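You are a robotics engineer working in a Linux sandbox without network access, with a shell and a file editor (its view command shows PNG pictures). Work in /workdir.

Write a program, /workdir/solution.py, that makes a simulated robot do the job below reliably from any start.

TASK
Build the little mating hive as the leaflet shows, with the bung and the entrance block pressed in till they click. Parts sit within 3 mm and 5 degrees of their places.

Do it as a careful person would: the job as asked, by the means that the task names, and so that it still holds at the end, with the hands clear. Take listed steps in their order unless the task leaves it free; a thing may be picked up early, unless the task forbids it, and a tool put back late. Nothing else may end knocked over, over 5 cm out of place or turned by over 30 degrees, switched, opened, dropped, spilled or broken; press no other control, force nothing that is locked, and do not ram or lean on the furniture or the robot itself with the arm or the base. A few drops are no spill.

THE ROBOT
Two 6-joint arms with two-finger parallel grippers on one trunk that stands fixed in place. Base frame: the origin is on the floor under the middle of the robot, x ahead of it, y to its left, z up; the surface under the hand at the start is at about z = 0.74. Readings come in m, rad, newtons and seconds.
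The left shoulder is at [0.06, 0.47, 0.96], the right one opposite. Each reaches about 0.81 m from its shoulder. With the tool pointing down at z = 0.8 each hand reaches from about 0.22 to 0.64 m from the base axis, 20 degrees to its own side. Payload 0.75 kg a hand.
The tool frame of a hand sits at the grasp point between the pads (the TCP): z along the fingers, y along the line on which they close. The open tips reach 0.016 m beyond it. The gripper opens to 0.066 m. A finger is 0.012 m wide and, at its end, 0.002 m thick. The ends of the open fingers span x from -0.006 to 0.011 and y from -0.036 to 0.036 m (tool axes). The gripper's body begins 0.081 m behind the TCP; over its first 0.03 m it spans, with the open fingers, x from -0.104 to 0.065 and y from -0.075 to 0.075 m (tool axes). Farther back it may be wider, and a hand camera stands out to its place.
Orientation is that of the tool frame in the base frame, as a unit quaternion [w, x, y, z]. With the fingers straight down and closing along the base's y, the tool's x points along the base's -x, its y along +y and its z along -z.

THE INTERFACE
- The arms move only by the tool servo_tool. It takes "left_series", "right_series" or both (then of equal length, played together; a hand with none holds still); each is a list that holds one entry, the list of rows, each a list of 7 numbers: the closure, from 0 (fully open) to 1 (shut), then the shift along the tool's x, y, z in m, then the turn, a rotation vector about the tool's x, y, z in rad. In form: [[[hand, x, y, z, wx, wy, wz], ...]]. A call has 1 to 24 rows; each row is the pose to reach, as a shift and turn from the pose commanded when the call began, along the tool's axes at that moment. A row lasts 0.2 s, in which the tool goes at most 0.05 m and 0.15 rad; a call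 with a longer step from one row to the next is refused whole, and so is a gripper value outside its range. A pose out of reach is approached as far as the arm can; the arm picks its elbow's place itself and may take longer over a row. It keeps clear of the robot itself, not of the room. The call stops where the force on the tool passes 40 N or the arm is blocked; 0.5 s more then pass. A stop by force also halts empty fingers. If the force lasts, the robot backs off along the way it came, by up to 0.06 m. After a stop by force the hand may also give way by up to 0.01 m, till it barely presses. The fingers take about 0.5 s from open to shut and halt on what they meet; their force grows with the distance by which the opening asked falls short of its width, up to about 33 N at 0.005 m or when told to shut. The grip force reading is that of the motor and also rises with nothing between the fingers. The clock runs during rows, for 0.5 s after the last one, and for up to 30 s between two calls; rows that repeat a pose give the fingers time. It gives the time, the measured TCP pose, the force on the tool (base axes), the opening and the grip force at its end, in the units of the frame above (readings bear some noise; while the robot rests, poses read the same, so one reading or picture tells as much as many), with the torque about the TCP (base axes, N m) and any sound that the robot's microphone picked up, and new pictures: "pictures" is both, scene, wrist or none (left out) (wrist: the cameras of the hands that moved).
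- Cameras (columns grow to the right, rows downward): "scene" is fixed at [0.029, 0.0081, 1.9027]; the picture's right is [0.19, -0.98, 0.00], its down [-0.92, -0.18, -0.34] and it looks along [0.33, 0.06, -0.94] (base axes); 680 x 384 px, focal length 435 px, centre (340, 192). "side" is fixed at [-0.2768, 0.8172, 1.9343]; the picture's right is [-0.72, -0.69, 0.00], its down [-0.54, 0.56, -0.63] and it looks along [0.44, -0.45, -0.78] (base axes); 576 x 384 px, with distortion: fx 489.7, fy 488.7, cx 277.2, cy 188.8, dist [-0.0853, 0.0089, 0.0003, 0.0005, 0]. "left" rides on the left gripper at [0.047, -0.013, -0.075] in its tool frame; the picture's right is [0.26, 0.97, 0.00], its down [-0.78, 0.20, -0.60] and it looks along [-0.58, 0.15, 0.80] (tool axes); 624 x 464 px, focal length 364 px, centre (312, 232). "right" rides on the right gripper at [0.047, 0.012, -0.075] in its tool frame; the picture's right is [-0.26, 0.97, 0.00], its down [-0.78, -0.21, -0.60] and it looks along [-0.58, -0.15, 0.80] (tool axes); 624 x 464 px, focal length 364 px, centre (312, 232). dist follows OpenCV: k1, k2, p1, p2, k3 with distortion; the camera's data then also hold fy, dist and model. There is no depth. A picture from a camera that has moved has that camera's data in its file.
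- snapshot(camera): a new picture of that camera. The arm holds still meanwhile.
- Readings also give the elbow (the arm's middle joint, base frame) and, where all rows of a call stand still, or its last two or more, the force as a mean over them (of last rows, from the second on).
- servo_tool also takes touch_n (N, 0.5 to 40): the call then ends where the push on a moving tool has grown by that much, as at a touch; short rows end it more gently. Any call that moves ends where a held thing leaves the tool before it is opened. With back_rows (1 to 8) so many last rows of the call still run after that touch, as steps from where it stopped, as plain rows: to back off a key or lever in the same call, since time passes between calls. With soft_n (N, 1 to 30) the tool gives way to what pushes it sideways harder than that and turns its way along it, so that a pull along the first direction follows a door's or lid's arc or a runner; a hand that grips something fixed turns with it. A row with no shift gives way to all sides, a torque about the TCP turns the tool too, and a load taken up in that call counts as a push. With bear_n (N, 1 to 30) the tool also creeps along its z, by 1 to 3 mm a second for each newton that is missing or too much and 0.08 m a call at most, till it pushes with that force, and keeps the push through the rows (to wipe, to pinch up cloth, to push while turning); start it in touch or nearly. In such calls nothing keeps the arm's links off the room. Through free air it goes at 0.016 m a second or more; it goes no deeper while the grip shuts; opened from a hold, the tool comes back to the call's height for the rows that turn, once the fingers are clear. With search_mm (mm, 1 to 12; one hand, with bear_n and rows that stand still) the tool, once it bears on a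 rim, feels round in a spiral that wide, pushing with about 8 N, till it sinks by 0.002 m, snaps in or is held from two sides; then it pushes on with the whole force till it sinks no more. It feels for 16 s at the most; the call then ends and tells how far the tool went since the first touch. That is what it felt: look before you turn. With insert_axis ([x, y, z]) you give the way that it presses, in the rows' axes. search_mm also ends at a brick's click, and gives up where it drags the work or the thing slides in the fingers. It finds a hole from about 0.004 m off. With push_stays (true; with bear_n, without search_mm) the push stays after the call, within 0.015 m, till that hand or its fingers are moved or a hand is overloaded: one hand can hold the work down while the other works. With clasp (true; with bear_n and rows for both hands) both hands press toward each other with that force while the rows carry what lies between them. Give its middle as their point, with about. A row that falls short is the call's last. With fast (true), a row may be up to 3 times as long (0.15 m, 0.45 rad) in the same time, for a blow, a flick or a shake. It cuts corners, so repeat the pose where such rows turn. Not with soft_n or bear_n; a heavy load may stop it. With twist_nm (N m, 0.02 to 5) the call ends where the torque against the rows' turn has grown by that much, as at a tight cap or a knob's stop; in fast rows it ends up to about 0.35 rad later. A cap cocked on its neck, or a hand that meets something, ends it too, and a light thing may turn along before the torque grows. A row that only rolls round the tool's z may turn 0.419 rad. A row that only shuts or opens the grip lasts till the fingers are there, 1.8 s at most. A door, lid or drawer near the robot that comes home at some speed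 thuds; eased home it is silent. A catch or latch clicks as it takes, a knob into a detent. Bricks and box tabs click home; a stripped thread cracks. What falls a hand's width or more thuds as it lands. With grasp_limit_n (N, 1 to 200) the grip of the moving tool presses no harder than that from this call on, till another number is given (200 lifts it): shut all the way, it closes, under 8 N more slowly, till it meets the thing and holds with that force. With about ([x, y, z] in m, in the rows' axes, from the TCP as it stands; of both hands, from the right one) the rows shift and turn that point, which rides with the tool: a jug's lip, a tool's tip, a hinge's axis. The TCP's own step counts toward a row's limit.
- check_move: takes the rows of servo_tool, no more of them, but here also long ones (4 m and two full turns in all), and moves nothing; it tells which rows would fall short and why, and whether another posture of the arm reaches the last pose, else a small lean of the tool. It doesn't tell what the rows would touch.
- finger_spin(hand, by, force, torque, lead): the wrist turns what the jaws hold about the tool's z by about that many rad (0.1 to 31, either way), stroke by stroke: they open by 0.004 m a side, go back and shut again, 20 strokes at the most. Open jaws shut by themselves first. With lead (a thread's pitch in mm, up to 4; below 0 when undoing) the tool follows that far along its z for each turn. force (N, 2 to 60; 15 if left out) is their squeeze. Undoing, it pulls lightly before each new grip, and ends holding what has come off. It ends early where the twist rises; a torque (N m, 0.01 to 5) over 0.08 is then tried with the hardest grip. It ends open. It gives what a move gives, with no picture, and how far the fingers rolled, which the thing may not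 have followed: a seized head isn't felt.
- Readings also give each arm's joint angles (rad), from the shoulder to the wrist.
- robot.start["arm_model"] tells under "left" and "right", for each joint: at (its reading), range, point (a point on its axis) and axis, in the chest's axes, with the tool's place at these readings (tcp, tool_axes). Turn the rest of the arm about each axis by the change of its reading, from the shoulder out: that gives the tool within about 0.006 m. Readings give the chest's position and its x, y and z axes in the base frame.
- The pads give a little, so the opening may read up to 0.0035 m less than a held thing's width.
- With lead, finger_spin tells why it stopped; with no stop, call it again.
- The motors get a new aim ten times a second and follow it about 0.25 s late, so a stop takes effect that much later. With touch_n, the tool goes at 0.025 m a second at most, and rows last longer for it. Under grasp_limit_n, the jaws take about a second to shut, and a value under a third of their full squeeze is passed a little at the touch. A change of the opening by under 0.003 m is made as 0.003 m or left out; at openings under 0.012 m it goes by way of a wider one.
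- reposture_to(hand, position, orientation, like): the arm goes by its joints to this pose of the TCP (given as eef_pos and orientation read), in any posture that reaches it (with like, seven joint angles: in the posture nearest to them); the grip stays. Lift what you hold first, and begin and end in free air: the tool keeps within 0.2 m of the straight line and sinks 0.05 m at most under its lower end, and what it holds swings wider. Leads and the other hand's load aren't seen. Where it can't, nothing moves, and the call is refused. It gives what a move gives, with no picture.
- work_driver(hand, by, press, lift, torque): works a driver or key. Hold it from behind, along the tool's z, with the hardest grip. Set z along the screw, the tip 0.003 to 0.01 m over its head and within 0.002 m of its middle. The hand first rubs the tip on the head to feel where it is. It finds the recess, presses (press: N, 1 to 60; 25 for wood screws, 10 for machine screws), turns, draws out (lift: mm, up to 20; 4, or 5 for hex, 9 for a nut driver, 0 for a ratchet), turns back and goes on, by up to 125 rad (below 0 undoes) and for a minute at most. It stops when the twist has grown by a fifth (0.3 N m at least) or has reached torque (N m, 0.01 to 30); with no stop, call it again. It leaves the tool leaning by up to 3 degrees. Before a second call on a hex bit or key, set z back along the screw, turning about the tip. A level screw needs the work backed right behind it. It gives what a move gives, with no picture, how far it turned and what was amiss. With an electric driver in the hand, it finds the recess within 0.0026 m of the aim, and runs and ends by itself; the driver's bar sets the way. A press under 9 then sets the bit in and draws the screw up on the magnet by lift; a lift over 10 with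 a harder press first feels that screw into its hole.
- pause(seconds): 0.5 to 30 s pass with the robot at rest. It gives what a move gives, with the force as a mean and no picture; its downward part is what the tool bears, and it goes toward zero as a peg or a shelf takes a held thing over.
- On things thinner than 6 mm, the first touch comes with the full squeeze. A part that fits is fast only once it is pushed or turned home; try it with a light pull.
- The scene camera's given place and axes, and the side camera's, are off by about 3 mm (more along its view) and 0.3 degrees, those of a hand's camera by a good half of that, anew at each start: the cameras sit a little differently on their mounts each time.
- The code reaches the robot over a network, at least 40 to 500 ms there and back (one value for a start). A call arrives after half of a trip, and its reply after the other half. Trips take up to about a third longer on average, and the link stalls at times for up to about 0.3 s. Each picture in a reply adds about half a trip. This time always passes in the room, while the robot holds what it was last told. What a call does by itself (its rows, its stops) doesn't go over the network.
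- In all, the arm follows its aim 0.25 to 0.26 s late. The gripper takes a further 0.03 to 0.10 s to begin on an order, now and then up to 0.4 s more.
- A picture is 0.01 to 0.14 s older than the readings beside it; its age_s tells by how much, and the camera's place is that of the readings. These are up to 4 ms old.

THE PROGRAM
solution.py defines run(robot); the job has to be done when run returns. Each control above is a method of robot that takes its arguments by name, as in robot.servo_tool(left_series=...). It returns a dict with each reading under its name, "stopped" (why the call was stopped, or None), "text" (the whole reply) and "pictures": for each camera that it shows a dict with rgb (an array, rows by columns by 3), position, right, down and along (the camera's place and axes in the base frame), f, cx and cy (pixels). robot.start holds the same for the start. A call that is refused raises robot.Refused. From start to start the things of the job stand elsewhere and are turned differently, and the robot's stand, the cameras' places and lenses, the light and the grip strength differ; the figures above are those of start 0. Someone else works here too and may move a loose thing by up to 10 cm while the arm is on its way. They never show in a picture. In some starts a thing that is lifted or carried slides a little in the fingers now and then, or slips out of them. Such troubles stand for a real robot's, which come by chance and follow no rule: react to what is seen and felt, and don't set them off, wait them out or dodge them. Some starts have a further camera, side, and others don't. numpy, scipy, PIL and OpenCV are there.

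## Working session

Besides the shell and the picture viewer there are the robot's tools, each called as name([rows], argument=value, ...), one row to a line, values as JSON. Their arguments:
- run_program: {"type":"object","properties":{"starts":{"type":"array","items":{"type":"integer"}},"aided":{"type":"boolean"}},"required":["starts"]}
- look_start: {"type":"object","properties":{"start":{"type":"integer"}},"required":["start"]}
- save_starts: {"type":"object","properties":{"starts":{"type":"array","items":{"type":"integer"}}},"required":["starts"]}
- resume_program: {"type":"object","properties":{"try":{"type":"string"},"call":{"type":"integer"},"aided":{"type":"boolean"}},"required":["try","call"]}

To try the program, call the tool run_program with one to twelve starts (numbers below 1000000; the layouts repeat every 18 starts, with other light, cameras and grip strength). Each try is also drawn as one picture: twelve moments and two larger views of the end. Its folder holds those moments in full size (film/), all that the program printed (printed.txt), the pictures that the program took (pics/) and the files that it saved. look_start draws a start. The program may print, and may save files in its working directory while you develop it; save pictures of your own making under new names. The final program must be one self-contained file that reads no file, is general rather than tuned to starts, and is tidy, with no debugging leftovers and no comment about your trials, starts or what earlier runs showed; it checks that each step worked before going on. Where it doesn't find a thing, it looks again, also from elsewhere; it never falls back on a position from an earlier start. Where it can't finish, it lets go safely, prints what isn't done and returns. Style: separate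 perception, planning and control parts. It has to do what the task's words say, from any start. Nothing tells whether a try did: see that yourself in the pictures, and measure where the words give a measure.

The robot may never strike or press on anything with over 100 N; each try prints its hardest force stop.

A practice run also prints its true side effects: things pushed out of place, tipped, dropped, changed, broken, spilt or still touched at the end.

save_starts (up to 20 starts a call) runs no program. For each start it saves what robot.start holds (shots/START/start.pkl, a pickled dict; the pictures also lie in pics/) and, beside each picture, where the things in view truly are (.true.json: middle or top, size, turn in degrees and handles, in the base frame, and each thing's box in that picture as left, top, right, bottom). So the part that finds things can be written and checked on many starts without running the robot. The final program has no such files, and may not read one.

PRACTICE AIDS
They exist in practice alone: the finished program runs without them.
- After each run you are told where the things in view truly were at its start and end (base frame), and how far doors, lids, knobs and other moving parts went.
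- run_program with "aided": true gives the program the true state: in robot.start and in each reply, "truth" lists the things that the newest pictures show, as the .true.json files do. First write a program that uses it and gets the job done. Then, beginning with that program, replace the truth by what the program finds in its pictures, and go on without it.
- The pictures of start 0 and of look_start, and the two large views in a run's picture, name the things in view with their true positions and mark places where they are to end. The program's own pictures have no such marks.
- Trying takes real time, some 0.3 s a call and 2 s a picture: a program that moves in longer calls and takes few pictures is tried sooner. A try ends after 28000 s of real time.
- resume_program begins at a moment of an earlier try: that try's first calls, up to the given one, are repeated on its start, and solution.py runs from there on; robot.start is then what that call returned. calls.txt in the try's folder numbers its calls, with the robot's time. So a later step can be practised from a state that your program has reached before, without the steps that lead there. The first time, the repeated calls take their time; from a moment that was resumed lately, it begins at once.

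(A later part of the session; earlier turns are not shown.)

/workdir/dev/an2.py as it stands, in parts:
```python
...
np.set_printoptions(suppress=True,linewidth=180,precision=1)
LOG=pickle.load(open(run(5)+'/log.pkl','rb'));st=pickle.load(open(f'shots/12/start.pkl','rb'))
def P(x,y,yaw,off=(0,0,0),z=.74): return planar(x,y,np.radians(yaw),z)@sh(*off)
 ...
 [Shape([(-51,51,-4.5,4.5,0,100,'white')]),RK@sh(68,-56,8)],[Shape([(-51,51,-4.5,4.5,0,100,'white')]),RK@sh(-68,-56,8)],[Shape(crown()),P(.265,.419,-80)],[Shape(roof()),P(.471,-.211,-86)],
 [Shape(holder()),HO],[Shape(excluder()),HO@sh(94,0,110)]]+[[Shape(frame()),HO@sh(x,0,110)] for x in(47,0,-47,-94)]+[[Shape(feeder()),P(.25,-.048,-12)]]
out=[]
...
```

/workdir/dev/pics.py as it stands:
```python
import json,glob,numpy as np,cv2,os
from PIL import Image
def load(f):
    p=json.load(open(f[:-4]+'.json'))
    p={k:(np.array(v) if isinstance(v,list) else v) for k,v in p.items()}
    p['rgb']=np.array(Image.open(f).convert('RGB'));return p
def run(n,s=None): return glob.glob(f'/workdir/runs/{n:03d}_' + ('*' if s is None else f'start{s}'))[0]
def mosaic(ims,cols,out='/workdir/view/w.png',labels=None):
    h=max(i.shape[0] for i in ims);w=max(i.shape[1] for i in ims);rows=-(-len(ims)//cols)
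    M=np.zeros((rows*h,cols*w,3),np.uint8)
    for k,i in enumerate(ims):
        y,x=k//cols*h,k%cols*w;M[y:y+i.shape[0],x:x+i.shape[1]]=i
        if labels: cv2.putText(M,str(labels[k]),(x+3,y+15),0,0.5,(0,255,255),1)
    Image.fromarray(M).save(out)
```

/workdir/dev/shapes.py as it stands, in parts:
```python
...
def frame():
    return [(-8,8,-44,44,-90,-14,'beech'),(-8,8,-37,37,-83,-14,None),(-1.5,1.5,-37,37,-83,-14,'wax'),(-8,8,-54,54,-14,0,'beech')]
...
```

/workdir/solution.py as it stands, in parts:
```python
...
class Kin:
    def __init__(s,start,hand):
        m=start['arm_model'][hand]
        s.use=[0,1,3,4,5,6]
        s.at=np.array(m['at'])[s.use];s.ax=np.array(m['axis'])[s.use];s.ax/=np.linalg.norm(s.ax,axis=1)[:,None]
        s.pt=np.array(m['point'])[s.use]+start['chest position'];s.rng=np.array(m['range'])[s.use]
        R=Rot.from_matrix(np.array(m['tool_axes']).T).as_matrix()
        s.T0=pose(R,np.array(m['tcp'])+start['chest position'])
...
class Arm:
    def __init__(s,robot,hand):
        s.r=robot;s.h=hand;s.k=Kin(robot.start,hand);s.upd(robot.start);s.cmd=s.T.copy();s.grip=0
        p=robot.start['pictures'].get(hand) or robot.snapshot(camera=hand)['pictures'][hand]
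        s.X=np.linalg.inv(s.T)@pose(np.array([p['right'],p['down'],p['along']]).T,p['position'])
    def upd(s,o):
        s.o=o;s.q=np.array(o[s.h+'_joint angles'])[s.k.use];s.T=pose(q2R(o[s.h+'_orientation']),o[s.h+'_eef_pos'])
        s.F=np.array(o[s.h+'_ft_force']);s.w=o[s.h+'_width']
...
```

```bash
mkdir -p /workdir/dev/src && cd /workdir/dev/src && cat > 10_geometry.py <<'E'
"""Builds the little mating hive with two soft arms and their cameras.

The hive floor is drawn to a station near the left arm, which fits every part
in the leaflet's order. The right arm hands it what it cannot reach, watches
each fit from the side and backs the hive while the entrance block is pressed.

Parts of this file: geometry, models, perception, planning, control, the job.
Lengths are metres, except in the shape tables, which are millimetres.
"""
import heapq
import itertools

import cv2
import numpy as np
from scipy.spatial.transform import Rotation


# ============================================================ geometry

def pose(rotation=None, position=(0, 0, 0)):
    """A 4x4 pose, or a stack of them."""
    rotation = np.eye(3) if rotation is None else np.asarray(rotation)
    position = np.asarray(position, float)
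    out = np.zeros(np.broadcast_shapes(rotation.shape[:-2], position.shape[:-1]) + (4, 4))
    out[..., :3, :3], out[..., :3, 3], out[..., 3, 3] = rotation, position, 1
    return out


def turn(axis, angle):
    """The pose that turns about x, y or z (axis 0, 1 or 2)."""
    i, j = (axis + 1) % 3, (axis + 2) % 3
    out = np.zeros(np.shape(angle) + (4, 4))
    out[..., axis, axis] = out[..., 3, 3] = 1
    out[..., i, i] = out[..., j, j] = np.cos(angle)
    out[..., j, i] = np.sin(angle)
    out[..., i, j] = -np.sin(angle)
    return out


def shift(x=0.0, y=0.0, z=0.0):
    return pose(None, np.stack(np.broadcast_arrays(x, y, z), -1))


def mm(x=0.0, y=0.0, z=0.0):
    return shift(x / 1000, y / 1000, z / 1000)


def inverse(T):
    back = np.swapaxes(T[..., :3, :3], -1, -2)
    return pose(back, -(back @ T[..., :3, 3:])[..., 0])


def apply(T, points):
    return np.asarray(points) @ np.swapaxes(T[..., :3, :3], -1, -2) + T[..., None, :3, 3]


def from_vector(v):
    """The pose given by a shift and a rotation vector."""
    return pose(Rotation.from_rotvec(v[3:]).as_matrix(), v[:3])


def to_vector(T):
    return np.r_[T[:3, 3], Rotation.from_matrix(T[:3, :3]).as_rotvec()]


def difference(goal, now):
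    """The shift and rotation vector, in base axes, from one pose to another."""
    return to_vector(pose(goal[:3, :3] @ now[:3, :3].T, goal[:3, 3] - now[:3, 3]))


def blend(start, end, share):
    step = difference(end, start) * share
    return pose(from_vector(step)[:3, :3] @ start[:3, :3], start[:3, 3] + step[:3])


def line(start, end, step=0.01):
    """Poses from start to end, the start left out."""
    way = difference(end, start)
    count = int(max(np.linalg.norm(way[:3]), 0.15 * np.linalg.norm(way[3:])) / step) + 1
    return np.array([blend(start, end, (k + 1) / count) for k in range(count)])


def adjoint(T):
    """Carries a small motion given in the frame T into T's parent frame."""
    out = np.zeros((6, 6))
    out[:3, :3] = out[3:, 3:] = T[:3, :3]
    out[:3, 3:] = np.cross(T[:3, 3], T[:3, :3].T).T
    return out


def yaw_of(T):
    return np.arctan2(T[..., 1, 0], T[..., 0, 0])


def wrap(angle):
    return (angle + np.pi) % (2 * np.pi) - np.pi


def on_table(x, y, yaw):
    return shift(x, y, TABLE) @ turn(2, yaw)


E
cat > 20_models.py <<'E'
# ============================================================ models

TABLE = 0.74
HANDS = ('left', 'right')
DOWN = np.diag([-1.0, 1.0, -1.0, 1.0])


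class Shape:
    """A part made of boxes and round pieces, with the edges a camera can see.

    boxes: (x0, x1, y0, y1, z0, z1, material); material None cuts away.
    rounds: (radius, z0, z1) about the z axis.  rings: (x, radius, z) edges.
    bulk: coarser boxes for collision tests, if the boxes are too many.
    """

    PIECE = 12

    def __init__(self, boxes=(), rounds=(), rings=(), bulk=None, upright_edges=True):
        spans = np.sort(np.array([b[:6] for b in boxes], float).reshape(-1, 3, 2))
        edges = self._box_edges(spans, [b[6] for b in boxes]) if boxes else []
        edges = [e for e in edges if upright_edges or e[0, 2] == e[1, 2]]
        pieces, owners = [], []
        for number, (a, b) in enumerate(edges):
            cuts = np.linspace(a, b, int(np.ceil(np.linalg.norm(b - a) / self.PIECE)) + 1)
            pieces += zip(cuts[:-1], cuts[1:])
            owners += [number] * (len(cuts) - 1)
        for number, (x, radius, z) in enumerate(rings):
            for k, a in enumerate(np.arange(16) * np.pi / 8):
                middle = np.array([x + radius * np.cos(a), radius * np.sin(a), z])
                half = np.array([-np.sin(a), np.cos(a), 0]) * radius * 0.15
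                pieces.append((middle - half, middle + half))
                owners.append(len(edges) + 4 * number + k // 4)
        self.pieces, self.owners = np.array(pieces) / 1000, np.array(owners)
        self.solids = spans[[b[6] is not None for b in boxes]] / 1000
        self.rounds = np.array(rounds, float).reshape(-1, 3) / 1000
        self.bulk = self.solids if bulk is None else np.sort(np.reshape(bulk, (-1, 3, 2))) / 1000
        self.bounds = np.stack([self.bulk[..., 0].min(0), self.bulk[..., 1].max(0)], -1)
        self.outline = np.unique(np.concatenate([box_outline(b) for b in self.bulk]), axis=0)

    @staticmethod
    def _box_edges(spans, materials):
        """Edges of the union of the boxes, and seams between materials."""
        grid = [np.unique(spans[:, a]) for a in range(3)]
        names = [None] + sorted({m for m in materials if m})
        cells = np.zeros([len(g) + 1 for g in grid], int)
        for span, material in zip(spans, materials):
            where = tuple(slice(*(np.searchsorted(grid[a], span[a]) + 1)) for a in range(3))
            cells[where] = names.index(material)
        edges = []
        for axis in range(3):
            u, v = [k for k in range(3) if k != axis]
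            c = cells.transpose(u, v, axis)
            a, b, d, e = c[:-1, :-1], c[1:, :-1], c[1:, 1:], c[:-1, 1:]
            flat = ((a == b) & (d == e)) | ((a == e) & (b == d))
            kind = (~flat & (a * b * d * e == 0)) * (1 + a + 8 * b + 64 * d + 512 * e)
            for i, j in zip(*np.nonzero(kind.any(2))):
                breaks = np.nonzero(np.diff(kind[i, j]))[0]
                for k0, k1 in zip(breaks[:-1], breaks[1:]):
                    if kind[i, j, k0 + 1]:
                        edge = np.zeros((2, 3))
                        edge[:, u], edge[:, v] = grid[u][i], grid[v][j]
                        edge[:, axis] = grid[axis][[k0, k1]]
                        edges.append(edge)
        return edges


def box_outline(box, step=0.018):
    """Points along the twelve edges of a box."""
    axes = [np.linspace(lo, hi, int((hi - lo) / step) + 2) for lo, hi in box]
    points = np.stack(np.meshgrid(*axes), -1).reshape(-1, 3)
    return points[((points == box[:, 0]) | (points == box[:, 1])).sum(1) >= 2]


CORNERS = list(itertools.product((-1, 1), (-1, 1)))


def floor_shape():
    base = [(-125, 125, -78, 78, 0, 15, 'pine'), (-55, 55, -108, -78, 0, 14, 'yellow')]
    post = [(99, 120.1, 51.7, 72.9), (94, 99, 64.9, 72.9), (112.1, 120.1, 46.8, 51.7),
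            (94, 101.9, 46.8, 51.7), (94, 99, 51.7, 54.7)]
    posts = [(i * a, i * b, j * c, j * d, 15, 140, 'beech')
             for i, j in CORNERS for a, b, c, d in post]
    bulk = [b[:6] for b in base] + [(i * 94, i * 120, j * 47, j * 73, 15, 140) for i, j in CORNERS]
    return Shape(base + posts, bulk=bulk)


def long_wall_shape(inward, cuts=()):
    y0, y1 = inward * 4.5, inward * 12.5
    teeth = [(-92, -87), (-69.3, -53.9), (-36.3, -20.9), (-3.3, 12.3), (29.8, 40.2), (53.9, 59)]
    boxes = [(-98, 98, -4.5, 4.5, 0, 100, 'paint'), (-92, 59, y0, y1, 72, 84, 'beech')]
    boxes += [(a, b, y0, y1, 84, 89.7, 'beech') for a, b in teeth]
    return Shape(boxes + list(cuts), bulk=[boxes[0][:6], (-92, 59, y0, y1, 72, 90)])


def rack_shape():
    rails = [(-121, 121, y + s * 5.5, y + s * 14.7, 8, 22, 'grey')
             for y in (-56, 0, 56) for s in (-1, 1)]
    return Shape([(-122, 122, -74, 74, 0, 8, 'grey')] + rails, bulk=[(-122, 122, -74, 74, 0, 22)])


def holder_shape():
    rails = [(-118, 118, s * 47, s * 58, 85, 96, 'grey') for s in (-1, 1)]
    legs = [(i * 107, i * 118, j * 47, j * 58, 6, 85, 'grey') for i, j in CORNERS]
    return Shape([(-118, 118, -58, 58, 0, 6, 'grey')] + rails + legs)


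def frame_shape():
    top = (-8, 8, -54, 54, -14, 0, 'beech')
    bars = [(-8, 8, s * 37, s * 44, -90, -14, 'beech') for s in (-1, 1)]
    bars += [(-8, 8, -44, 44, -90, -83, 'beech'), (-1.5, 1.5, -37, 37, -83, -14, 'wax')]
    return Shape([top] + bars, bulk=[top[:6], (-8, 8, -44, 44, -90, -14)])


SHAPES = {
    'floor': floor_shape(),
    'rack': rack_shape(),
    'holder': holder_shape(),
    'back wall': long_wall_shape(-1),
    'front wall': long_wall_shape(1),
    'end wall': Shape([(-51, 51, -4.5, 4.5, 0, 100, 'white')]),
    'block': Shape([(-24, 24, -16, 0, 0, 16, 'red'), (-19.7, 19.7, 0, 9, 4, 12.2, 'pine')]),
    'feeder': Shape([(-20, 20, -44, 44, 0, 80, 'green'), (-17.7, 17.7, -41.7, 41.7, 30, 80, None),
                     (-17, 17, -3, 3, 30, 96, 'green')], upright_edges=False),
    'excluder': Shape([(-6, 6, -54, 54, -14, 0, 'white'), (-2, 2, -46, 46, -97, -14, 'steel')]),
    'frame': frame_shape(),
    'crown': Shape([(-111, 111, -45.5, 45.5, 0, 8, 'pine'), (-92.5, 92.5, -64, 64, 0, 8, 'pine'),
                    (-38.5, 38.5, -8.6, 8.6, 8, 22, 'beech')], rings=[(78, 12.4, 8)]),
    'bung': Shape(rounds=[(15.6, 7.6, 19.4), (13.6, 19.4, 21.4), (11.8, 0, 7.6)],
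                  rings=[(0, 13.8, 21.5), (0, 15.75, 19.5), (0, 15.75, 7.5)],
                  bulk=[(-14, 14, -14, 14, 0, 21.5)]),
    'roof': Shape([(-128.5, 128.5, -81.5, 81.5, 0, 28.7, 'red'),
                   (-109.5, 109.5, -9.4, 9.4, 28.7, 46, 'red')]),
}

# The leaflet's steps: name, shape, and place on the floor (x to the right, y to the back).
QUARTER = turn(2, np.pi / 2)
LEAFLET = [
    ('back wall', 'back wall', mm(0, 59.8, 15)),
    ('left wall', 'end wall', mm(-107, 0, 15) @ QUARTER),
    ('right wall', 'end wall', mm(107, 0, 15) @ QUARTER),
    ('front wall', 'front wall', mm(0, -59.8, 15)),
    ('block', 'block', mm(0, -64.3, 15)),
    ('feeder', 'feeder', mm(78.5, 0, 15)),
    ('excluder', 'excluder', mm(47, 0, 113)),
    ('frame 1', 'frame', mm(-78, 0, 113)),
    ('frame 2', 'frame', mm(-45, 0, 113)),
    ('frame 3', 'frame', mm(-12, 0, 113)),
    ('frame 4', 'frame', mm(21, 0, 113)),
    ('crown', 'crown', mm(0, 0, 115)),
    ('bung', 'bung', mm(78, 0, 115.5)),
    ('roof', 'roof', mm(0, 0, 120)),
]
PLACES = {name: place for name, _, place in LEAFLET}

# The slots of the two stands in which parts are delivered.
SLOTS = {
    'back wall': ('rack', mm(0, 56, 8)),
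    'front wall': ('rack', mm(0, 0, 8)),
    'left wall': ('rack', mm(-68, -56, 8)),
    'right wall': ('rack', mm(68, -56, 8)),
    'excluder': ('holder', mm(94, 0, 110)),
    'frame 1': ('holder', mm(47, 0, 110)),
    'frame 2': ('holder', mm(0, 0, 110)),
    'frame 3': ('holder', mm(-47, 0, 110)),
    'frame 4': ('holder', mm(-94, 0, 110)),
}

# The gripper in its tool frame: a finger is a stack of (z0, z1, x0, x1, thickness).
FULL_OPENING = 0.066
FINGER = np.array([(6, 16, -4, 9, 5), (-4, 6, -9, 12, 9), (-16, -4, -14, 16, 13),
                   (-30, -16, -21, 23, 19), (-52, -30, -30, 31, 25), (-76, -52, -23, 23, 25)]) / 1000
HAND_BOXES = np.array([(-26, 26, -76, 76, -102, -76), (44, 68, -26, 26, -90, -62),
                       (-108, -45, -30, 30, -138, -93), (-45, 45, -26, 26, -135, -84),
                       (-32, 32, -32, 32, -200, -135)]).reshape(-1, 3, 2) / 1000


def gripper_boxes(opening):
    fingers = [[(x0, x1), sorted((s * opening / 2, s * (opening / 2 + thickness))), (z0, z1)]
               for s in (-1, 1) for z0, z1, x0, x1, thickness in FINGER]
    return np.concatenate([fingers, HAND_BOXES])


class Kinematics:
    """Forward and inverse kinematics of one arm, for single poses or stacks."""

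    UPPER, FORE, HAND = (0.0596, 0.3), 0.3, 0.1997
    LOW = np.array([-2.9, -1.7, 0.3, -2.85, 0.05, -2.85])
    HIGH = np.array([2.9, 1.15, 2.95, 2.85, 2.1, 2.85])

    def __init__(self, hand):
        self.sign = -1 if hand == 'left' else 1
        self.shoulder = np.array([0.06, -0.47 * self.sign, 0.96])

    def frames(self, q):
        """The frames of the six joints and of the tool."""
        q = np.moveaxis(np.asarray(q, float), -1, 0)
        links = [turn(2, self.sign * q[0]), turn(1, q[1]),
                 shift(self.UPPER[0], 0, self.UPPER[1]) @ turn(1, q[2]), turn(2, self.sign * q[3]),
                 shift(z=self.FORE) @ turn(1, q[4]), turn(2, self.sign * q[5]), shift(z=self.HAND)]
        return list(itertools.accumulate(links, np.matmul, initial=shift(*self.shoulder)))[1:]

    def forward(self, q):
        return self.frames(q)[-1]

    def jacobian(self, q, at=None):
        """The motion of a point on the hand, the TCP if left out, for each joint."""
        frames = self.frames(q)
        at = frames[-1][:3, 3] if at is None else at
        axes = [f[:3, k] * (self.sign if k == 2 else 1) for f, k in zip(frames, (2, 1, 1, 2, 1, 2))]
        return np.array([np.r_[np.cross(a, at - f[:3, 3]), a] for a, f in zip(axes, frames)]).T

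    def inverse(self, T):
        """Joint angles for tool poses; NaN where the arm doesn't reach."""
        x, y, z = np.moveaxis(T[..., :3, 3] - self.HAND * T[..., :3, 2] - self.shoulder, -1, 0)
        upper, bend = np.hypot(*self.UPPER), np.arctan2(*self.UPPER)
        cosine = (x * x + y * y + z * z - upper ** 2 - self.FORE ** 2) / (2 * upper * self.FORE)
        elbow = np.arccos(np.clip(cosine, -1, 1))
        lift = np.arctan2(np.hypot(x, y), z) - np.arctan2(self.FORE * np.sin(elbow),
                                                          upper + self.FORE * np.cos(elbow))
        waist = np.arctan2(y, x)
        M = np.swapaxes(turn(2, waist) @ turn(1, lift + elbow), -1, -2) @ T
        q = np.stack([self.sign * waist, lift - bend, elbow + bend,
                      self.sign * np.arctan2(M[..., 1, 2], M[..., 0, 2]),
                      np.arccos(np.clip(M[..., 2, 2], -1, 1)),
                      self.sign * np.arctan2(M[..., 2, 1], -M[..., 2, 0])], -1)
        return np.where(((q > self.LOW) & (q < self.HIGH)).all(-1, keepdims=True), q, np.nan)


E
cat > 30_perception.py <<'E'
# ============================================================ perception

class Thing:
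    """A part or stand. It rests on the table (parent None), on a thing, or in a hand."""

    def __init__(self, name, kind, states):
        self.name, self.kind, self.shape, self.states = name, kind, SHAPES[kind], states
        self.parent = self.local = None


class Hand:
    """An arm as the cameras know it.

    Its true joint angles are the readings plus a lasting offset and a part
    that drifts with the posture; its camera sits slightly off its mount.
    """

    def __init__(self, name, offset, drift, mount):
        self.name, self.kin = name, Kinematics(name)
        self.offset, self.drift, self.mount = offset, drift, mount
        self.q = self.q_seen = self.camera = None
        self.opening = FULL_OPENING


class Picture:
    def __init__(self, data, hand=None):
        self.hand, self.rgb, self.focal = hand, data['rgb'], data['f']
        axes = Rotation.from_matrix(np.array([data['right'], data['down'], data['along']]).T)
        self.given = pose(axes.as_matrix(), data['position'])
        self.centre = np.array([data['cx'], data['cy']]) - 0.5
        self.size = np.array(self.rgb.shape[1::-1])
        image = cv2.GaussianBlur(self.rgb.astype('f4'), (0, 0), 0.6)
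        self.image = 2 * image - image.mean(2, keepdims=True)

    def project(self, camera, points):
        seen = apply(inverse(camera), points)
        return seen[..., :2] / np.maximum(seen[..., 2:], 1e-3) * self.focal + self.centre, seen

    def edge_peaks(self, pixels, halves, reach, count):
        """The strongest edges across each piece of outline: normals, distances, strengths."""
        normals = halves[:, ::-1] * [-1, 1] / np.linalg.norm(halves, axis=1)[:, None]
        steps = np.arange(-reach - 1.5, reach + 1.6, 0.5)
        grid = (pixels[:, None, None] + np.linspace(-1, 1, 5)[:, None, None] * halves[:, None, None]
                + steps[:, None] * normals[:, None, None]).reshape(-1, len(steps), 2).astype('f4')
        strips = cv2.remap(self.image, grid, None, cv2.INTER_CUBIC, borderMode=cv2.BORDER_REPLICATE)
        strips = strips.reshape(len(pixels), 5, len(steps), 3)
        slopes = strips[:, :, 2:] - strips[:, :, :-2]
        slope = np.linalg.norm(slopes.mean(1), axis=2)
        level = slope / (np.linalg.norm(slopes, axis=3).mean(1) + 1e-3)
        before, here, after = slope[:, :-2], slope[:, 1:-1], slope[:, 2:]
        strength = (here > before) * (here >= after) * here ** 2 / (here ** 2 + 25) * level[:, 1:-1] ** 4
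        where = steps[2:-2] + 0.25 * (before - after) / np.minimum(before - 2 * here + after, -1e-6)
        best = np.argsort(-strength * (1 - 0.5 * np.abs(steps[2:-2]) / reach), axis=1)[:, :count]
        return normals, np.take_along_axis(where, best, 1), np.take_along_axis(strength, best, 1)


def crosses_boxes(eye, rays, boxes):
    """For each ray from the eye: does it pass through one of the boxes before its end?"""
    t = (boxes - eye[:, None])[None] / np.where(np.abs(rays) < 1e-9, 1e-9, rays)[:, None, :, None]
    enter = np.minimum(t[..., 0], t[..., 1]).max(2)
    leave = np.maximum(t[..., 0], t[..., 1]).min(2)
    return ((enter < leave) & (enter < 1) & (leave > 0)).any(1)


def crosses_rounds(eye, rays, rounds):
    hit = np.zeros(len(rays), bool)
    a, b = (rays[:, :2] ** 2).sum(1), rays[:, :2] @ eye[:2]
    for radius, *heights in rounds:
        root = np.sqrt(np.maximum(b * b - a * (eye[:2] @ eye[:2] - radius ** 2), 0))
        t = np.sort((heights - eye[2]) / (rays[:, 2:] + 1e-9))
        enter = np.maximum((-b - root) / a, t[:, 0])
        hit |= (enter < np.minimum((root - b) / a, t[:, 1])) & (enter < 1)
    return hit


class World:
    """One Kalman filter over the poses of all things and the errors of both arms."""

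    OFFSET = np.array([0.02, 0.015, 0.02, 0.035, 0.025, 0.04])
    DRIFT = np.array([0.002, 0.003, 0.004, 0.004, 0.005, 0.004])
    MOUNT = np.array([0.0015, 0.0015, 0.002, 0.003, 0.003, 0.003])
    LYING = np.array([0.004, 0.004, 0.0002, 0.001, 0.001, 0.04])

    def __init__(self):
        blocks = (slice(k, k + 6) for k in itertools.count(0, 6))
        kinds = [(k, k) for k in ('floor', 'rack', 'holder')] + [step[:2] for step in LEAFLET]
        self.things = {name: Thing(name, kind, next(blocks)) for name, kind in kinds}
        self.hands = {name: Hand(name, *itertools.islice(blocks, 3)) for name in HANDS}
        self.x = np.zeros(next(blocks).start)
        self.P = np.zeros((len(self.x), len(self.x)))
        self.random = np.random.default_rng(0)
        for hand in self.hands.values():
            for states, spread in ((hand.offset, self.OFFSET), (hand.drift, self.DRIFT),
                                   (hand.mount, self.MOUNT)):
                self.P[states, states] = np.diag(spread ** 2)

    def __getitem__(self, name):
        return self.things[name]

    def known(self):
        return [thing for thing in self.things.values() if thing.local is not None]

    def riders(self, body):
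        """Everything that rests on a thing or is held in a hand."""
        near = [thing for thing in self.known() if thing.parent is body]
        return near + [rider for thing in near for rider in self.riders(thing)]

    def correction(self, hand, x=None):
        x = self.x if x is None else x
        return x[hand.offset] + x[hand.drift]

    def joints(self, hand, x=None):
        return hand.q + self.correction(hand, x)

    def pose(self, body, x=None):
        x = self.x if x is None else x
        if body is None:
            return np.eye(4)
        if isinstance(body, Hand):
            return body.kin.forward(self.joints(body, x))
        return self.pose(body.parent, x) @ body.local @ from_vector(x[body.states])

    def relative(self, body, frame):
        return inverse(self.pose(frame)) @ self.pose(body)

    def camera(self, picture, x=None):
        x, hand = self.x if x is None else x, picture.hand
        if hand is None:
            return picture.given
        return self.pose(hand, x) @ hand.camera @ from_vector(x[hand.mount])

    def put(self, thing, parent, local, spread, about=np.eye(4)):
        """Starts afresh on a thing's pose; the spread is meant in its frame `about`."""
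        thing.parent, thing.local = parent, local
        self.x[thing.states] = self.P[thing.states] = self.P[:, thing.states] = 0
        self.doubt(thing, spread, about)

    def doubt(self, thing, spread, about=np.eye(4)):
        root = adjoint(about) * spread
        self.P[thing.states, thing.states] += root @ root.T

    def age(self, hand):
        """Lets the drifting part of an arm's error change with the way it has gone."""
        if hand.q_seen is not None:
            keep = np.exp(-np.linalg.norm(hand.q - hand.q_seen) / 2)
            self.x[hand.drift] *= keep
            self.P[hand.drift] *= keep
            self.P[:, hand.drift] *= keep
            self.P[hand.drift, hand.drift] += np.diag((1 - keep ** 2) * self.DRIFT ** 2 + 0.0004 ** 2)
        hand.q_seen = hand.q

    def _motion(self, body, x):
        """How each state moves a body: a 6 x N matrix of small motions in the base frame."""
        if isinstance(body, Thing):
            motion = self._motion(body.parent, x)
            motion[:, body.states] = adjoint(self.pose(body, x))
            return motion
        motion = np.zeros((6, len(x)))
        if body is not None:
            jacobian = body.kin.jacobian(self.joints(body, x), np.zeros(3))
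            motion[:, body.offset] = motion[:, body.drift] = jacobian
        return motion

    def hidden(self, eye, points, x):
        hidden = np.zeros(len(points), bool)
        for body in self.known() + list(self.hands.values()):
            back = inverse(self.pose(body, x))
            start = apply(back, [eye])[0]
            rays = apply(back, points) - start
            if isinstance(body, Hand):
                boxes = gripper_boxes(body.opening) + np.array([0.002, 0.0005, 0.002])[:, None] * [-1, 1]
                boxes = boxes[((start < boxes[..., 0]) | (start > boxes[..., 1])).any(1)]
                hidden |= crosses_boxes(start, rays, boxes)
                continue
            near = ~hidden & crosses_boxes(start, rays, body.shape.bounds[None] + [-0.002, 0.002])
            if near.any():
                hidden[near] = (crosses_boxes(start, rays[near], body.shape.solids + [8e-5, -8e-5])
                                | crosses_rounds(start, rays[near], body.shape.rounds))
        return hidden

    def outline(self, thing, picture, x):
        """The visible pieces of a thing's edges: middles, half lengths, and their edges' numbers."""
        camera = self.camera(picture, x)
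        ends = apply(self.pose(thing, x), thing.shape.pieces)
        pixels, seen = picture.project(camera, ends)
        length = np.linalg.norm(pixels[:, 1] - pixels[:, 0], axis=1) * (seen[..., 2].min(1) > 0.02)
        counts = np.clip(np.round(length / 14), length > 2.5, 6).astype(int)
        piece = np.repeat(np.arange(len(ends)), counts)
        share = (np.arange(len(piece)) - (np.cumsum(counts) - counts)[piece] + 0.5) / counts[piece]
        along = ends[piece, 1] - ends[piece, 0]
        middles, halves = ends[piece, 0] + along * share[:, None], along * 0.35 / counts[piece, None]
        pixels = picture.project(camera, middles)[0]
        keep = ((pixels > 4) & (pixels < picture.size - 5)).all(1)
        if keep.any():
            tips = np.concatenate([(middles + halves)[keep], (middles - halves)[keep]])
            keep[keep] = ~self.hidden(camera[:3, 3], tips, x).reshape(2, -1).any(0)
        return middles[keep], halves[keep], thing.shape.owners[piece[keep]]

    def _measure(self, things, pictures, x, reach, count):
        """Edges found near the outlines at the state x, and how the states move the outlines."""
        rows = []
        for picture in pictures:
            camera = self.camera(picture, x)
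            own = self._motion(picture.hand, x)
            if picture.hand:
                own[:, picture.hand.mount] = adjoint(camera)
            for number, thing in enumerate(things):
                middles, halves, owners = self.outline(thing, picture, x)
                if not len(middles):
                    continue
                pixels, seen = picture.project(camera, middles)
                tangents = picture.project(camera, middles + halves)[0] - pixels
                normals, where, strength = picture.edge_peaks(pixels, tangents, reach, count)
                pull = np.c_[normals, -(normals * seen[:, :2]).sum(1) / seen[:, 2]]
                pull = pull * picture.focal / seen[:, 2:] @ camera[:3, :3].T
                slopes = np.c_[pull, np.cross(middles, pull)] @ (self._motion(thing, x) - own)
                weight = 1 / (1 + np.bincount(owners)[owners] / 6)
                rows.append((slopes, where, strength, weight, np.full(len(middles), number)))
        return [np.concatenate(column) for column in zip(*rows)]

    def fit(self, things, pictures, accept=0.5):
        """Fits the things' edges to the pictures and returns the share of them that match.

        Many guesses drawn from the filter's doubt are improved side by side;
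        the filter takes up the best one if its match is at least `accept`.
        """
        values, vectors = np.linalg.eigh(self.P)
        root = vectors[:, values > 1e-13] * np.sqrt(values[values > 1e-13])
        z = np.zeros(root.shape[1])
        reach = 4
        for stage in range(5):
            data = self._measure(things, pictures, self.x + root @ z, reach, 2 + reach // 4)
            if not data or len(data[0]) < 10:
                return 0.0
            slopes, where, strength, weight, _ = data
            slopes = slopes @ root
            if stage == 0:
                doubt = np.percentile(np.linalg.norm(slopes, axis=1), 75)
                reach = int(np.clip(2.5 * doubt + 4, 4, 45))
                if reach > 6:
                    continue
            gains, basis = np.linalg.eigh(slopes.T @ (slopes * weight[:, None]))
            basis = basis[:, gains > 0.02][:, -24:]
            guesses = (z @ basis)[None]
            if stage < 2 and reach > 4:
                drawn = self.random.normal(size=(4 * reach, basis.shape[1]))
                guesses = np.r_[guesses, drawn]
            best, information, match = settle(slopes @ basis, where + (slopes @ z)[:, None], strength,
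                                              weight, guesses, min(reach / 4, 4))
            moved = np.percentile(np.abs(slopes @ (basis @ best - z)), 90)
            z, reach = basis @ best, 8 if moved > 4 else 4
            if moved < 0.5:
                break
        if match >= accept and best @ best < 25 + 3 * len(best):
            spread = root @ basis
            self.x = self.x + root @ z
            self.P = self.P - spread @ (np.eye(len(best)) - np.linalg.inv(information)) @ spread.T
            return match
        return min(match, accept - 0.01)


def settle(slopes, where, strength, weight, guesses, blur, noise=0.35):
    """Draws each guess toward the edges near it, ever more narrowly, and keeps the best.

    The guesses are in units of their prior spread. Returns the best one, its
    information matrix, and the share of the outline that it lays on edges.
    """
    unit = np.eye(slopes.shape[1])
    outer = (slopes[:, :, None] * slopes[:, None]).reshape(len(slopes), -1)
    for width in np.r_[np.geomspace(max(blur, 1), 0.5, 7), 0.5, 0.5]:
        near = strength * np.exp(-0.5 * ((where - (guesses @ slopes.T)[..., None]) / width) ** 2)
        total = near.sum(2)
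        share = weight / (total + 0.15) / max(noise, 0.7 * width) ** 2
        score = np.log1p(total / 0.15) @ weight - 0.5 * (guesses ** 2).sum(1)
        information = ((total * share) @ outer).reshape(-1, *unit.shape) + unit
        pull = ((near * where).sum(2) * share) @ slopes
        order = np.argsort(-score)[:max(1, int(0.7 * len(score)))]
        guesses = np.linalg.solve(information[order], pull[order, :, None])[..., 0]
    best = order[0]
    return guesses[0], information[best], np.minimum(2 * total[best], 1) @ weight / weight.sum()


E
cd /workdir && cat > dev/build.sh <<'E'
#!/bin/bash
# usage: dev/build.sh [extra dev files...]  -> solution.py ; dev/sol.py is always the bare program
cd /workdir; cat dev/src/*.py > dev/sol.py; cat dev/sol.py "$@" > solution.py
E
chmod +x dev/build.sh && dev/build.sh
cat > dev/viz.py <<'E'
from sol import *
from pics import load,run as rundir,mosaic
import glob,pickle,os
np.set_printoptions(suppress=True,linewidth=200,precision=1)
def draw(w,pic,things=None,scale=1,gain=1.3):
    im=np.clip(cv2.resize(pic.rgb,None,fx=scale,fy=scale,interpolation=cv2.INTER_CUBIC)*gain,0,255).astype('u1');C=w.camera(pic)
    for t in things or w.known():
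        m,h,o=w.outline(t,pic,w.x)
        for a,b in zip(pic.project(C,m-h*.7)[0],pic.project(C,m+h*.7)[0]): cv2.line(im,tuple((((a+.5)*scale-.5)*16).astype(int)),tuple((((b+.5)*scale-.5)*16).astype(int)),(0,255,255),1,cv2.LINE_AA,4)
    return im
def readq(kin,o,h):
    q=np.array(o[h+'_joint angles'])[[0,1,3,4,5,6]];T=pose(Rotation.from_quat(o[h+'_orientation'],scalar_first=True).as_matrix(),o[h+'_eef_pos'])
    W=np.repeat([1/.0001,1/.0006],3);A=np.vstack([kin.jacobian(q)*W[:,None],np.eye(6)/.0005])
    return q+np.linalg.lstsq(A,np.r_[W*difference(T,kin.forward(q)),np.zeros(6)],rcond=None)[0]
E
cat > dev/an4.py <<'E'
from viz import *
import time
LOG=pickle.load(open(rundir(5)+'/log.pkl','rb'))
w=World();r=np.random.default_rng(1)
def P(n,x,y,yaw,off=(0,0,0)): w.put(w[n],None,on_table(x+r.normal()*.002,y+r.normal()*.002,np.radians(yaw+r.normal()))@mm(*off),w.LYING)
P('rack',.443,.469,-89,(0,-4,0));P('holder',.257,-.233,-91);P('floor',.487,.097,-76,(0,15,0));P('crown',.265,.419,-80);P('roof',.471,-.211,-86);P('feeder',.25,-.048,-12);P('block',.319,.246,-88,(0,3.5,0));P('bung',.313,.1,0)
for n,(p,T) in SLOTS.items(): w.put(w[n],w[p],T,np.array([.001,.001,.0002,.01,.002,.01]))
ims=[]
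for x in LOG:
    if not isinstance(x,dict) or not x['o'].get('pictures'): continue
    o=x['o'];h=x['h'];H=w.hands[h]
    for k in HANDS: w.hands[k].q=readq(w.hands[k].kin,o,k)
    pic=Picture(o['pictures'][h],H)
    if H.camera is None: H.camera=inverse(H.kin.forward(H.q))@pic.given
    w.age(H);t0=time.time();res=[]
    G=[[t]+w.riders(t) for t in w.known() if t.parent is None]
    n=[sum(len(w.outline(t,pic,w.x)[0]) for t in g) for g in G]
    for k in np.argsort(n)[::-1]:
        if n[k]>15: res.append('%s:%d:%.2f'%(G[k][0].name,n[k],w.fit(G[k],[pic],0.45)))
    print(len(ims),h,'%.1fs'%(time.time()-t0),w.x[H.offset]*1e3,w.x[H.drift]*1e3,*res,flush=True);ims.append(draw(w,pic))
print(w.x[w.hands['left'].mount]*1e3,w.x[w.hands['right'].mount]*1e3)
for t in w.known(): T=w.pose(t);print(t.name,T[:3,3]*1e3,np.degrees(yaw_of(T)).round(1),w.x[t.states]*1e3)
pickle.dump(ims,open('/tmp/ims.pkl','wb'))
E
cd dev && OMP_NUM_THREADS=1 python3 an4.py
```

```text
0 left 0.4s [-17.6  -6.8   9.3  41.5  -5.4  34.4] [-0.2 -0.3  0.4  0.5 -0.2  0.3] floor:295:0.93 rack:56:0.83
1 left 0.3s [-15.1  -7.5   9.9  41.3  -7.5  33.9] [-0.3 -0.1 -0.5 -0.2 -0.9  0.3] floor:425:0.91 roof:90:0.83 bung:18:0.97
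2 left 0.3s [-14.6  -5.8  10.2  40.4  -9.8  32.7] [ 0.4  0.4  0.  -0.9 -1.2  0. ] floor:334:0.93 bung:39:0.95
3 left 0.3s [-15.8  -4.3   7.9  42.1 -10.3  31.3] [-0.6 -0.1 -0.6  0.9 -0.8  0. ] floor:400:0.89 roof:86:0.88
4 left 0.3s [-16.   -3.6   7.3  42.7  -9.4  31.1] [-0.   0.6  0.1  0.6  1.   0.4] floor:276:0.92 bung:40:0.96 roof:25:0.71
5 left 0.1s [-15.8  -2.    4.5  42.4  -8.9  30.7] [-0.5 -0.7  1.3 -0.6 -2.7  0.1] floor:125:0.89 rack:44:0.75
6 left 0.1s [-16.   -2.    4.1  42.5  -9.   29.9] [-1.1 -1.2  0.9  0.6 -1.4 -1.1] floor:136:0.88 rack:39:0.77
7 left 0.1s [-15.7  -2.    4.1  42.3  -8.7  30.3] [-0.3 -0.6  2.6 -0.5 -2.3 -0.2] floor:123:0.87 block:23:0.90
8 left 0.2s [-15.8  -3.2   5.2  42.3  -9.2  29.8] [-0.6 -2.   3.5 -0.1 -2.1  0.1] floor:254:0.89 crown:51:0.81 block:37:0.67 rack:24:0.79
9 left 0.1s [-16.   -3.3   5.1  43.1  -9.   29.6] [-0.9 -1.5  2.6  1.9 -1.   0.3] rack:215:0.83 floor:140:0.83 crown:50:0.89 bung:40:0.92 block:37:0.79
10 left 0.1s [-15.8  -3.6   5.2  42.7  -8.8  29.5] [ 0.8  1.5 -1.5 -1.   1.   1.7] floor:231:0.92 roof:105:0.78
11 left 0.1s [-15.7  -6.6   9.2  43.   -9.6  31.3] [-0.4  2.1 -3.9  0.8  0.5  2.9] floor:198:0.95 roof:26:0.99
12 left 0.5s [-15.9  -4.9   6.6  43.3  -8.5  31.7] [-2.   1.9 -2.1  0.6  2.4  2.1] rack:323:0.94 floor:45:0.83 crown:23:0.96
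13 left 0.4s [-16.5  -4.7   5.8  44.1  -8.1  30.2] [-1.4 -0.5  1.9  3.3 -0.6 -1.6] rack:403:0.90 block:37:0.81 bung:34:0.95 floor:31:0.94 crown:29:0.87
14 left 0.3s [-16.6  -4.8   6.1  44.1  -8.4  30.1] [-1.3  0.6  1.   2.4 -0.8 -1.6] rack:512:0.93 crown:75:0.86
15 left 0.3s [-16.4  -5.4   6.6  43.8  -8.7  30.5] [-0.7 -1.6  2.4  1.1 -2.3 -1.8] rack:524:0.89 crown:63:0.91
16 left 0.9s [-15.6  -4.2   5.2  43.9  -7.5  30.8] [-1.1  4.1  1.5  5.   3.4 -0.2] rack:503:0.92 floor:305:0.85 holder:193:0.89 roof:27:0.85 crown:17:1.00
17 left 0.3s [-15.9  -4.4   5.3  43.9  -7.7  30.8] [-1.6  0.1 -0.2  1.1  0.2 -0.7] rack:404:0.73
18 left 0.3s [-15.8  -4.4   5.5  43.9  -7.8  30.9] [-0.9  1.6 -1.5  1.6  0.8 -0.1] rack:391:0.89
19 left 0.4s [-15.9  -4.4   5.4  44.1  -7.8  30.8] [-1.1  1.5 -0.8  2.7  1.3 -0.4] rack:434:0.92
20 left 0.4s [-15.9  -4.5   5.6  44.4  -8.1  30.6] [-0.8 -0.7  1.2  2.7 -0.8 -2.2] rack:382:0.91 crown:31:0.89
21 left 0.3s [-15.8  -4.5   5.6  44.4  -8.2  30.5] [-0.6 -0.3  1.3  3.2 -1.1 -1.9] rack:488:0.89 crown:38:0.82
22 left 0.2s [-16.   -4.7   5.7  44.4  -8.2  30.4] [-1.1 -0.4  1.3  0.7 -0.8 -2.5] rack:555:0.89
23 left 0.2s [-16.   -4.7   5.8  44.5  -8.   30.6] [-0.2  0.7  0.6  1.6  0.7  1. ] rack:452:0.89 floor:38:0.87
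24 left 0.2s [-16.1  -4.7   6.3  44.7  -8.5  30.7] [-0.4 -0.   0.6  0.2  0.2  1.8] rack:302:0.86 crown:32:1.00
25 left 0.1s [-16.1  -4.9   6.5  44.7  -8.6  30.5] [-0.2 -2.3  3.7  1.3 -3.  -1.9] rack:91:0.88 crown:89:0.91 block:21:0.81
26 left 0.1s [-16.2  -4.9   6.4  44.9  -8.5  30.3] [-1.6 -1.1  2.1  1.6 -0.5 -2. ] crown:131:0.88 rack:42:0.86
27 left 0.1s [-16.1  -4.8   6.5  44.6  -8.6  30.5] [-0.2 -0.4  3.2 -2.2 -1.9  0.1] rack:180:0.89 crown:123:0.89
28 left 0.2s [-16.2  -4.1   5.7  45.   -8.   30.4] [-1.9  4.4  1.6  4.2  3.3 -1.7] floor:268:0.84 rack:234:0.86 crown:119:0.89 block:32:0.88
29 left 0.0s [-16.6  -4.5   6.6  44.9  -8.3  30.4] [-2.9 -2.8  1.7 -0.9  3.9 -1.6] block:32:0.97 crown:19:0.95
30 left 0.1s [-16.6  -5.1   7.   44.8  -8.8  30.6] [-0.7 -6.5  4.4 -1.3 -4.8 -0.8] block:52:0.96 floor:20:0.40 crown:16:0.89
31 left 0.2s [-16.6  -4.8   6.4  44.5  -8.4  30.7] [-0.7  1.1 -0.6 -1.2  0.5  0.5] holder:112:0.87 floor:101:0.88 roof:48:0.63 crown:32:1.00 block:32:0.65 bung:30:0.90 feeder:25:0.99 rack:24:0.18
32 left 0.1s [-16.4  -4.9   7.8  44.7 -10.   30.7] [ 0.4 -3.1  3.4 -1.5 -3.2  2.1] floor:253:0.70 crown:42:0.44 block:29:0.48
33 left 0.1s [-16.3  -4.9   8.1  44.3 -10.   30.4] [ 1.4 -2.   4.7 -9.8 -0.4 -3.9] floor:35:0.61 bung:32:0.40
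34 left 0.0s [-16.1  -4.7   8.   44.4 -10.3  30.5] [ 2.   2.9  1.8 -0.7 -4.5 -0.2] bung:39:0.94
35 left 0.2s [-16.3  -4.6   7.9  44.2 -10.1  30.8] [-0.   1.4 -1.  -2.9  0.5  3.1] holder:93:0.85 roof:66:0.83 feeder:42:0.89 bung:36:0.87 floor:27:0.46
36 left 0.1s [-16.7  -4.7   8.7  44.2 -10.2  30.7] [-4.5 -0.8  9.6 -9.3 -3.2  0.3] floor:215:0.77 roof:40:0.36 bung:36:0.25
37 right 0.1s [-20.5  -2.7   3.9  22.6  15.5  29.9] [-0.2 -0.1  0.2  0.3  0.6  0.3] feeder:86:0.82 holder:65:0.72
38 right 0.1s [-21.3  -6.4  13.9  22.2  10.1  26.9] [-0.9 -0.7  0.7 -0.8  1.3  1.1] holder:172:0.77 feeder:73:0.86
39 right 0.2s [-22.   -7.8  13.8  21.   10.8  27.8] [-0.7 -0.3 -1.7 -1.3  0.5  1.4] holder:93:0.84 floor:84:0.44 feeder:68:0.78 bung:37:0.88
40 right 0.2s [-17.7 -16.3  29.8  26.2  -1.9  32.3] [ 1.  -3.3  3.7  3.7 -4.7  6.5] holder:225:0.62 floor:105:0.55 feeder:71:0.71 bung:36:0.74
41 right 0.2s [-18.5 -17.1  28.6  24.4  -1.1  32.2] [-0.3 -2.9  3.   0.1 -3.8  2.1] holder:437:0.82 roof:24:0.96
42 right 0.2s [-18.9 -17.7  28.9  23.8  -1.   32.9] [ 0.3 -2.   4.9 -0.2 -4.2  3.3] holder:387:0.83
43 right 0.4s [-20.6  -9.6  15.9  23.5   4.5  31. ] [-7.9  3.  -7.7  2.8  3.7 -6.7] holder:343:0.78 floor:182:0.44 rack:87:0.28 crown:53:0.86 feeder:30:0.60 block:26:0.76 roof:22:0.75
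44 right 0.4s [-21.1  -9.2  14.7  23.2   5.7  31.3] [-5.1  2.  -8.1 -1.8  5.4 -2. ] holder:356:0.81 floor:203:0.48 roof:81:0.48
45 right 0.4s [-21.2  -9.2  16.   25.    6.4  30.5] [-1.3  1.5  3.8  5.3  1.9 -3.8] floor:262:0.75 holder:251:0.54 rack:130:0.57 roof:55:0.36 crown:18:0.12
46 right 0.2s [-21.2  -9.8  14.4  23.2   7.2  31.7] [ 0.7 -2.6  1.  -4.2 -0.6  3.3] holder:257:0.63
47 right 0.3s [-20.8  -9.8  13.2  22.8   8.1  32.5] [ 3.5 -5.   9.3 -3.3 -5.6  3.9] holder:391:0.79
48 right 0.3s [-20.3 -11.2  16.1  23.6   6.9  33.6] [ 2.3 -5.7 13.9  0.7 -5.2  4.6] holder:273:0.68 roof:46:0.89 feeder:45:0.82
49 right 0.2s [-20.6 -11.4  15.5  24.2   6.1  33. ] [ -1.   -3.7   4.3   3.6 -10.6  -2.2] roof:118:0.99 holder:47:0.93 floor:19:0.13
50 right 0.4s [-19.7 -12.6  17.   25.2   6.8  34.5] [ 3.6 -2.2  0.2  5.7  2.   4.9] floor:420:0.61 roof:145:0.44 rack:123:0.66 holder:52:0.50
51 right 0.1s [-19.9 -12.4  15.8  25.1   7.2  34.4] [ 1.3 -0.7 -5.   1.6  0.8  1.5] roof:107:0.80 holder:68:0.31
52 right 0.5s [-20.3 -12.7  16.1  25.    7.5  34. ] [-2.6  2.4 -8.4 -1.6  5.1 -1.1] floor:276:0.44 holder:259:0.76 rack:159:0.44 roof:143:0.82 crown:69:0.94 block:29:0.75
[ 2.6  0.7 -0.4  1.7  2.2  0.7] [ 0.8  0.3  0.4 -1.7 -1.5 -0.9]
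floor [501.8  98.9 740.4] -76.1 [ 3.2  0.5  0.4 -0.6 -1.2 -7.6]
rack [439.4 467.8 739.8] -89.2 [ 2.7 -0.4 -0.2  0.9  0.7 -8.6]
holder [ 255.7 -236.7  740.2] -91.1 [ 5.5  1.4  0.2 -1.4  0.  -9.5]
back wall [495.4 469.1 748.2] -89.2 [-0.5 -0.   0.4 -1.8 -0.3 -0.1]
left wall [382.3 535.7 748.1] -89.1 [-0.8 -0.1  0.3 -1.   0.6  0.9]
right wall [384.3 399.3 748. ] -89.1 [-0.3 -0.1  0.3 -0.8  0.5  0.7]
front wall [439.2 468.3 748.3] -89.1 [-0.5 -0.1  0.5 -1.4 -0.4  0.2]
block [322.  245.4 739.9] -88.0 [ 0.2  1.1 -0.1  0.  -0.2 -1. ]
feeder [249.3 -50.3 740.5] -12.3 [-1.3 -2.7  0.5 -0.1 -0.  -0.7]
excluder [ 254.1 -331.1  850.5] -91.0 [ 0.5  0.1  0.3 -3.1  1.5  2.2]
frame 1 [ 255.  -284.   850.4] -91.0 [ 0.3  0.   0.3  2.8 -2.4  1.1]
frame 2 [ 255.7 -237.   850.4] -91.0 [ 0.3 -0.1  0.2 -2.9 -1.4  1.1]
frame 3 [ 256.6 -189.8  850.4] -91.0 [ 0.1 -0.2  0.2 -0.1 -1.6  1. ]
frame 4 [ 257.7 -142.4  850.5] -91.1 [-0.3 -0.   0.3 -0.8  3.3 -0.4]
crown [264.8 418.1 740.3] -80.4 [  0.8  -1.    0.3  -2.4   0.4 -16.3]
bung [312.4  98.  739.8] 1.0 [-0.1 -4.6 -0.2 -0.4  0.2  0. ]
roof [ 470.8 -214.1  739.2] -86.0 [ 2.9  1.1 -0.8  0.8  0.6  8.8]
```

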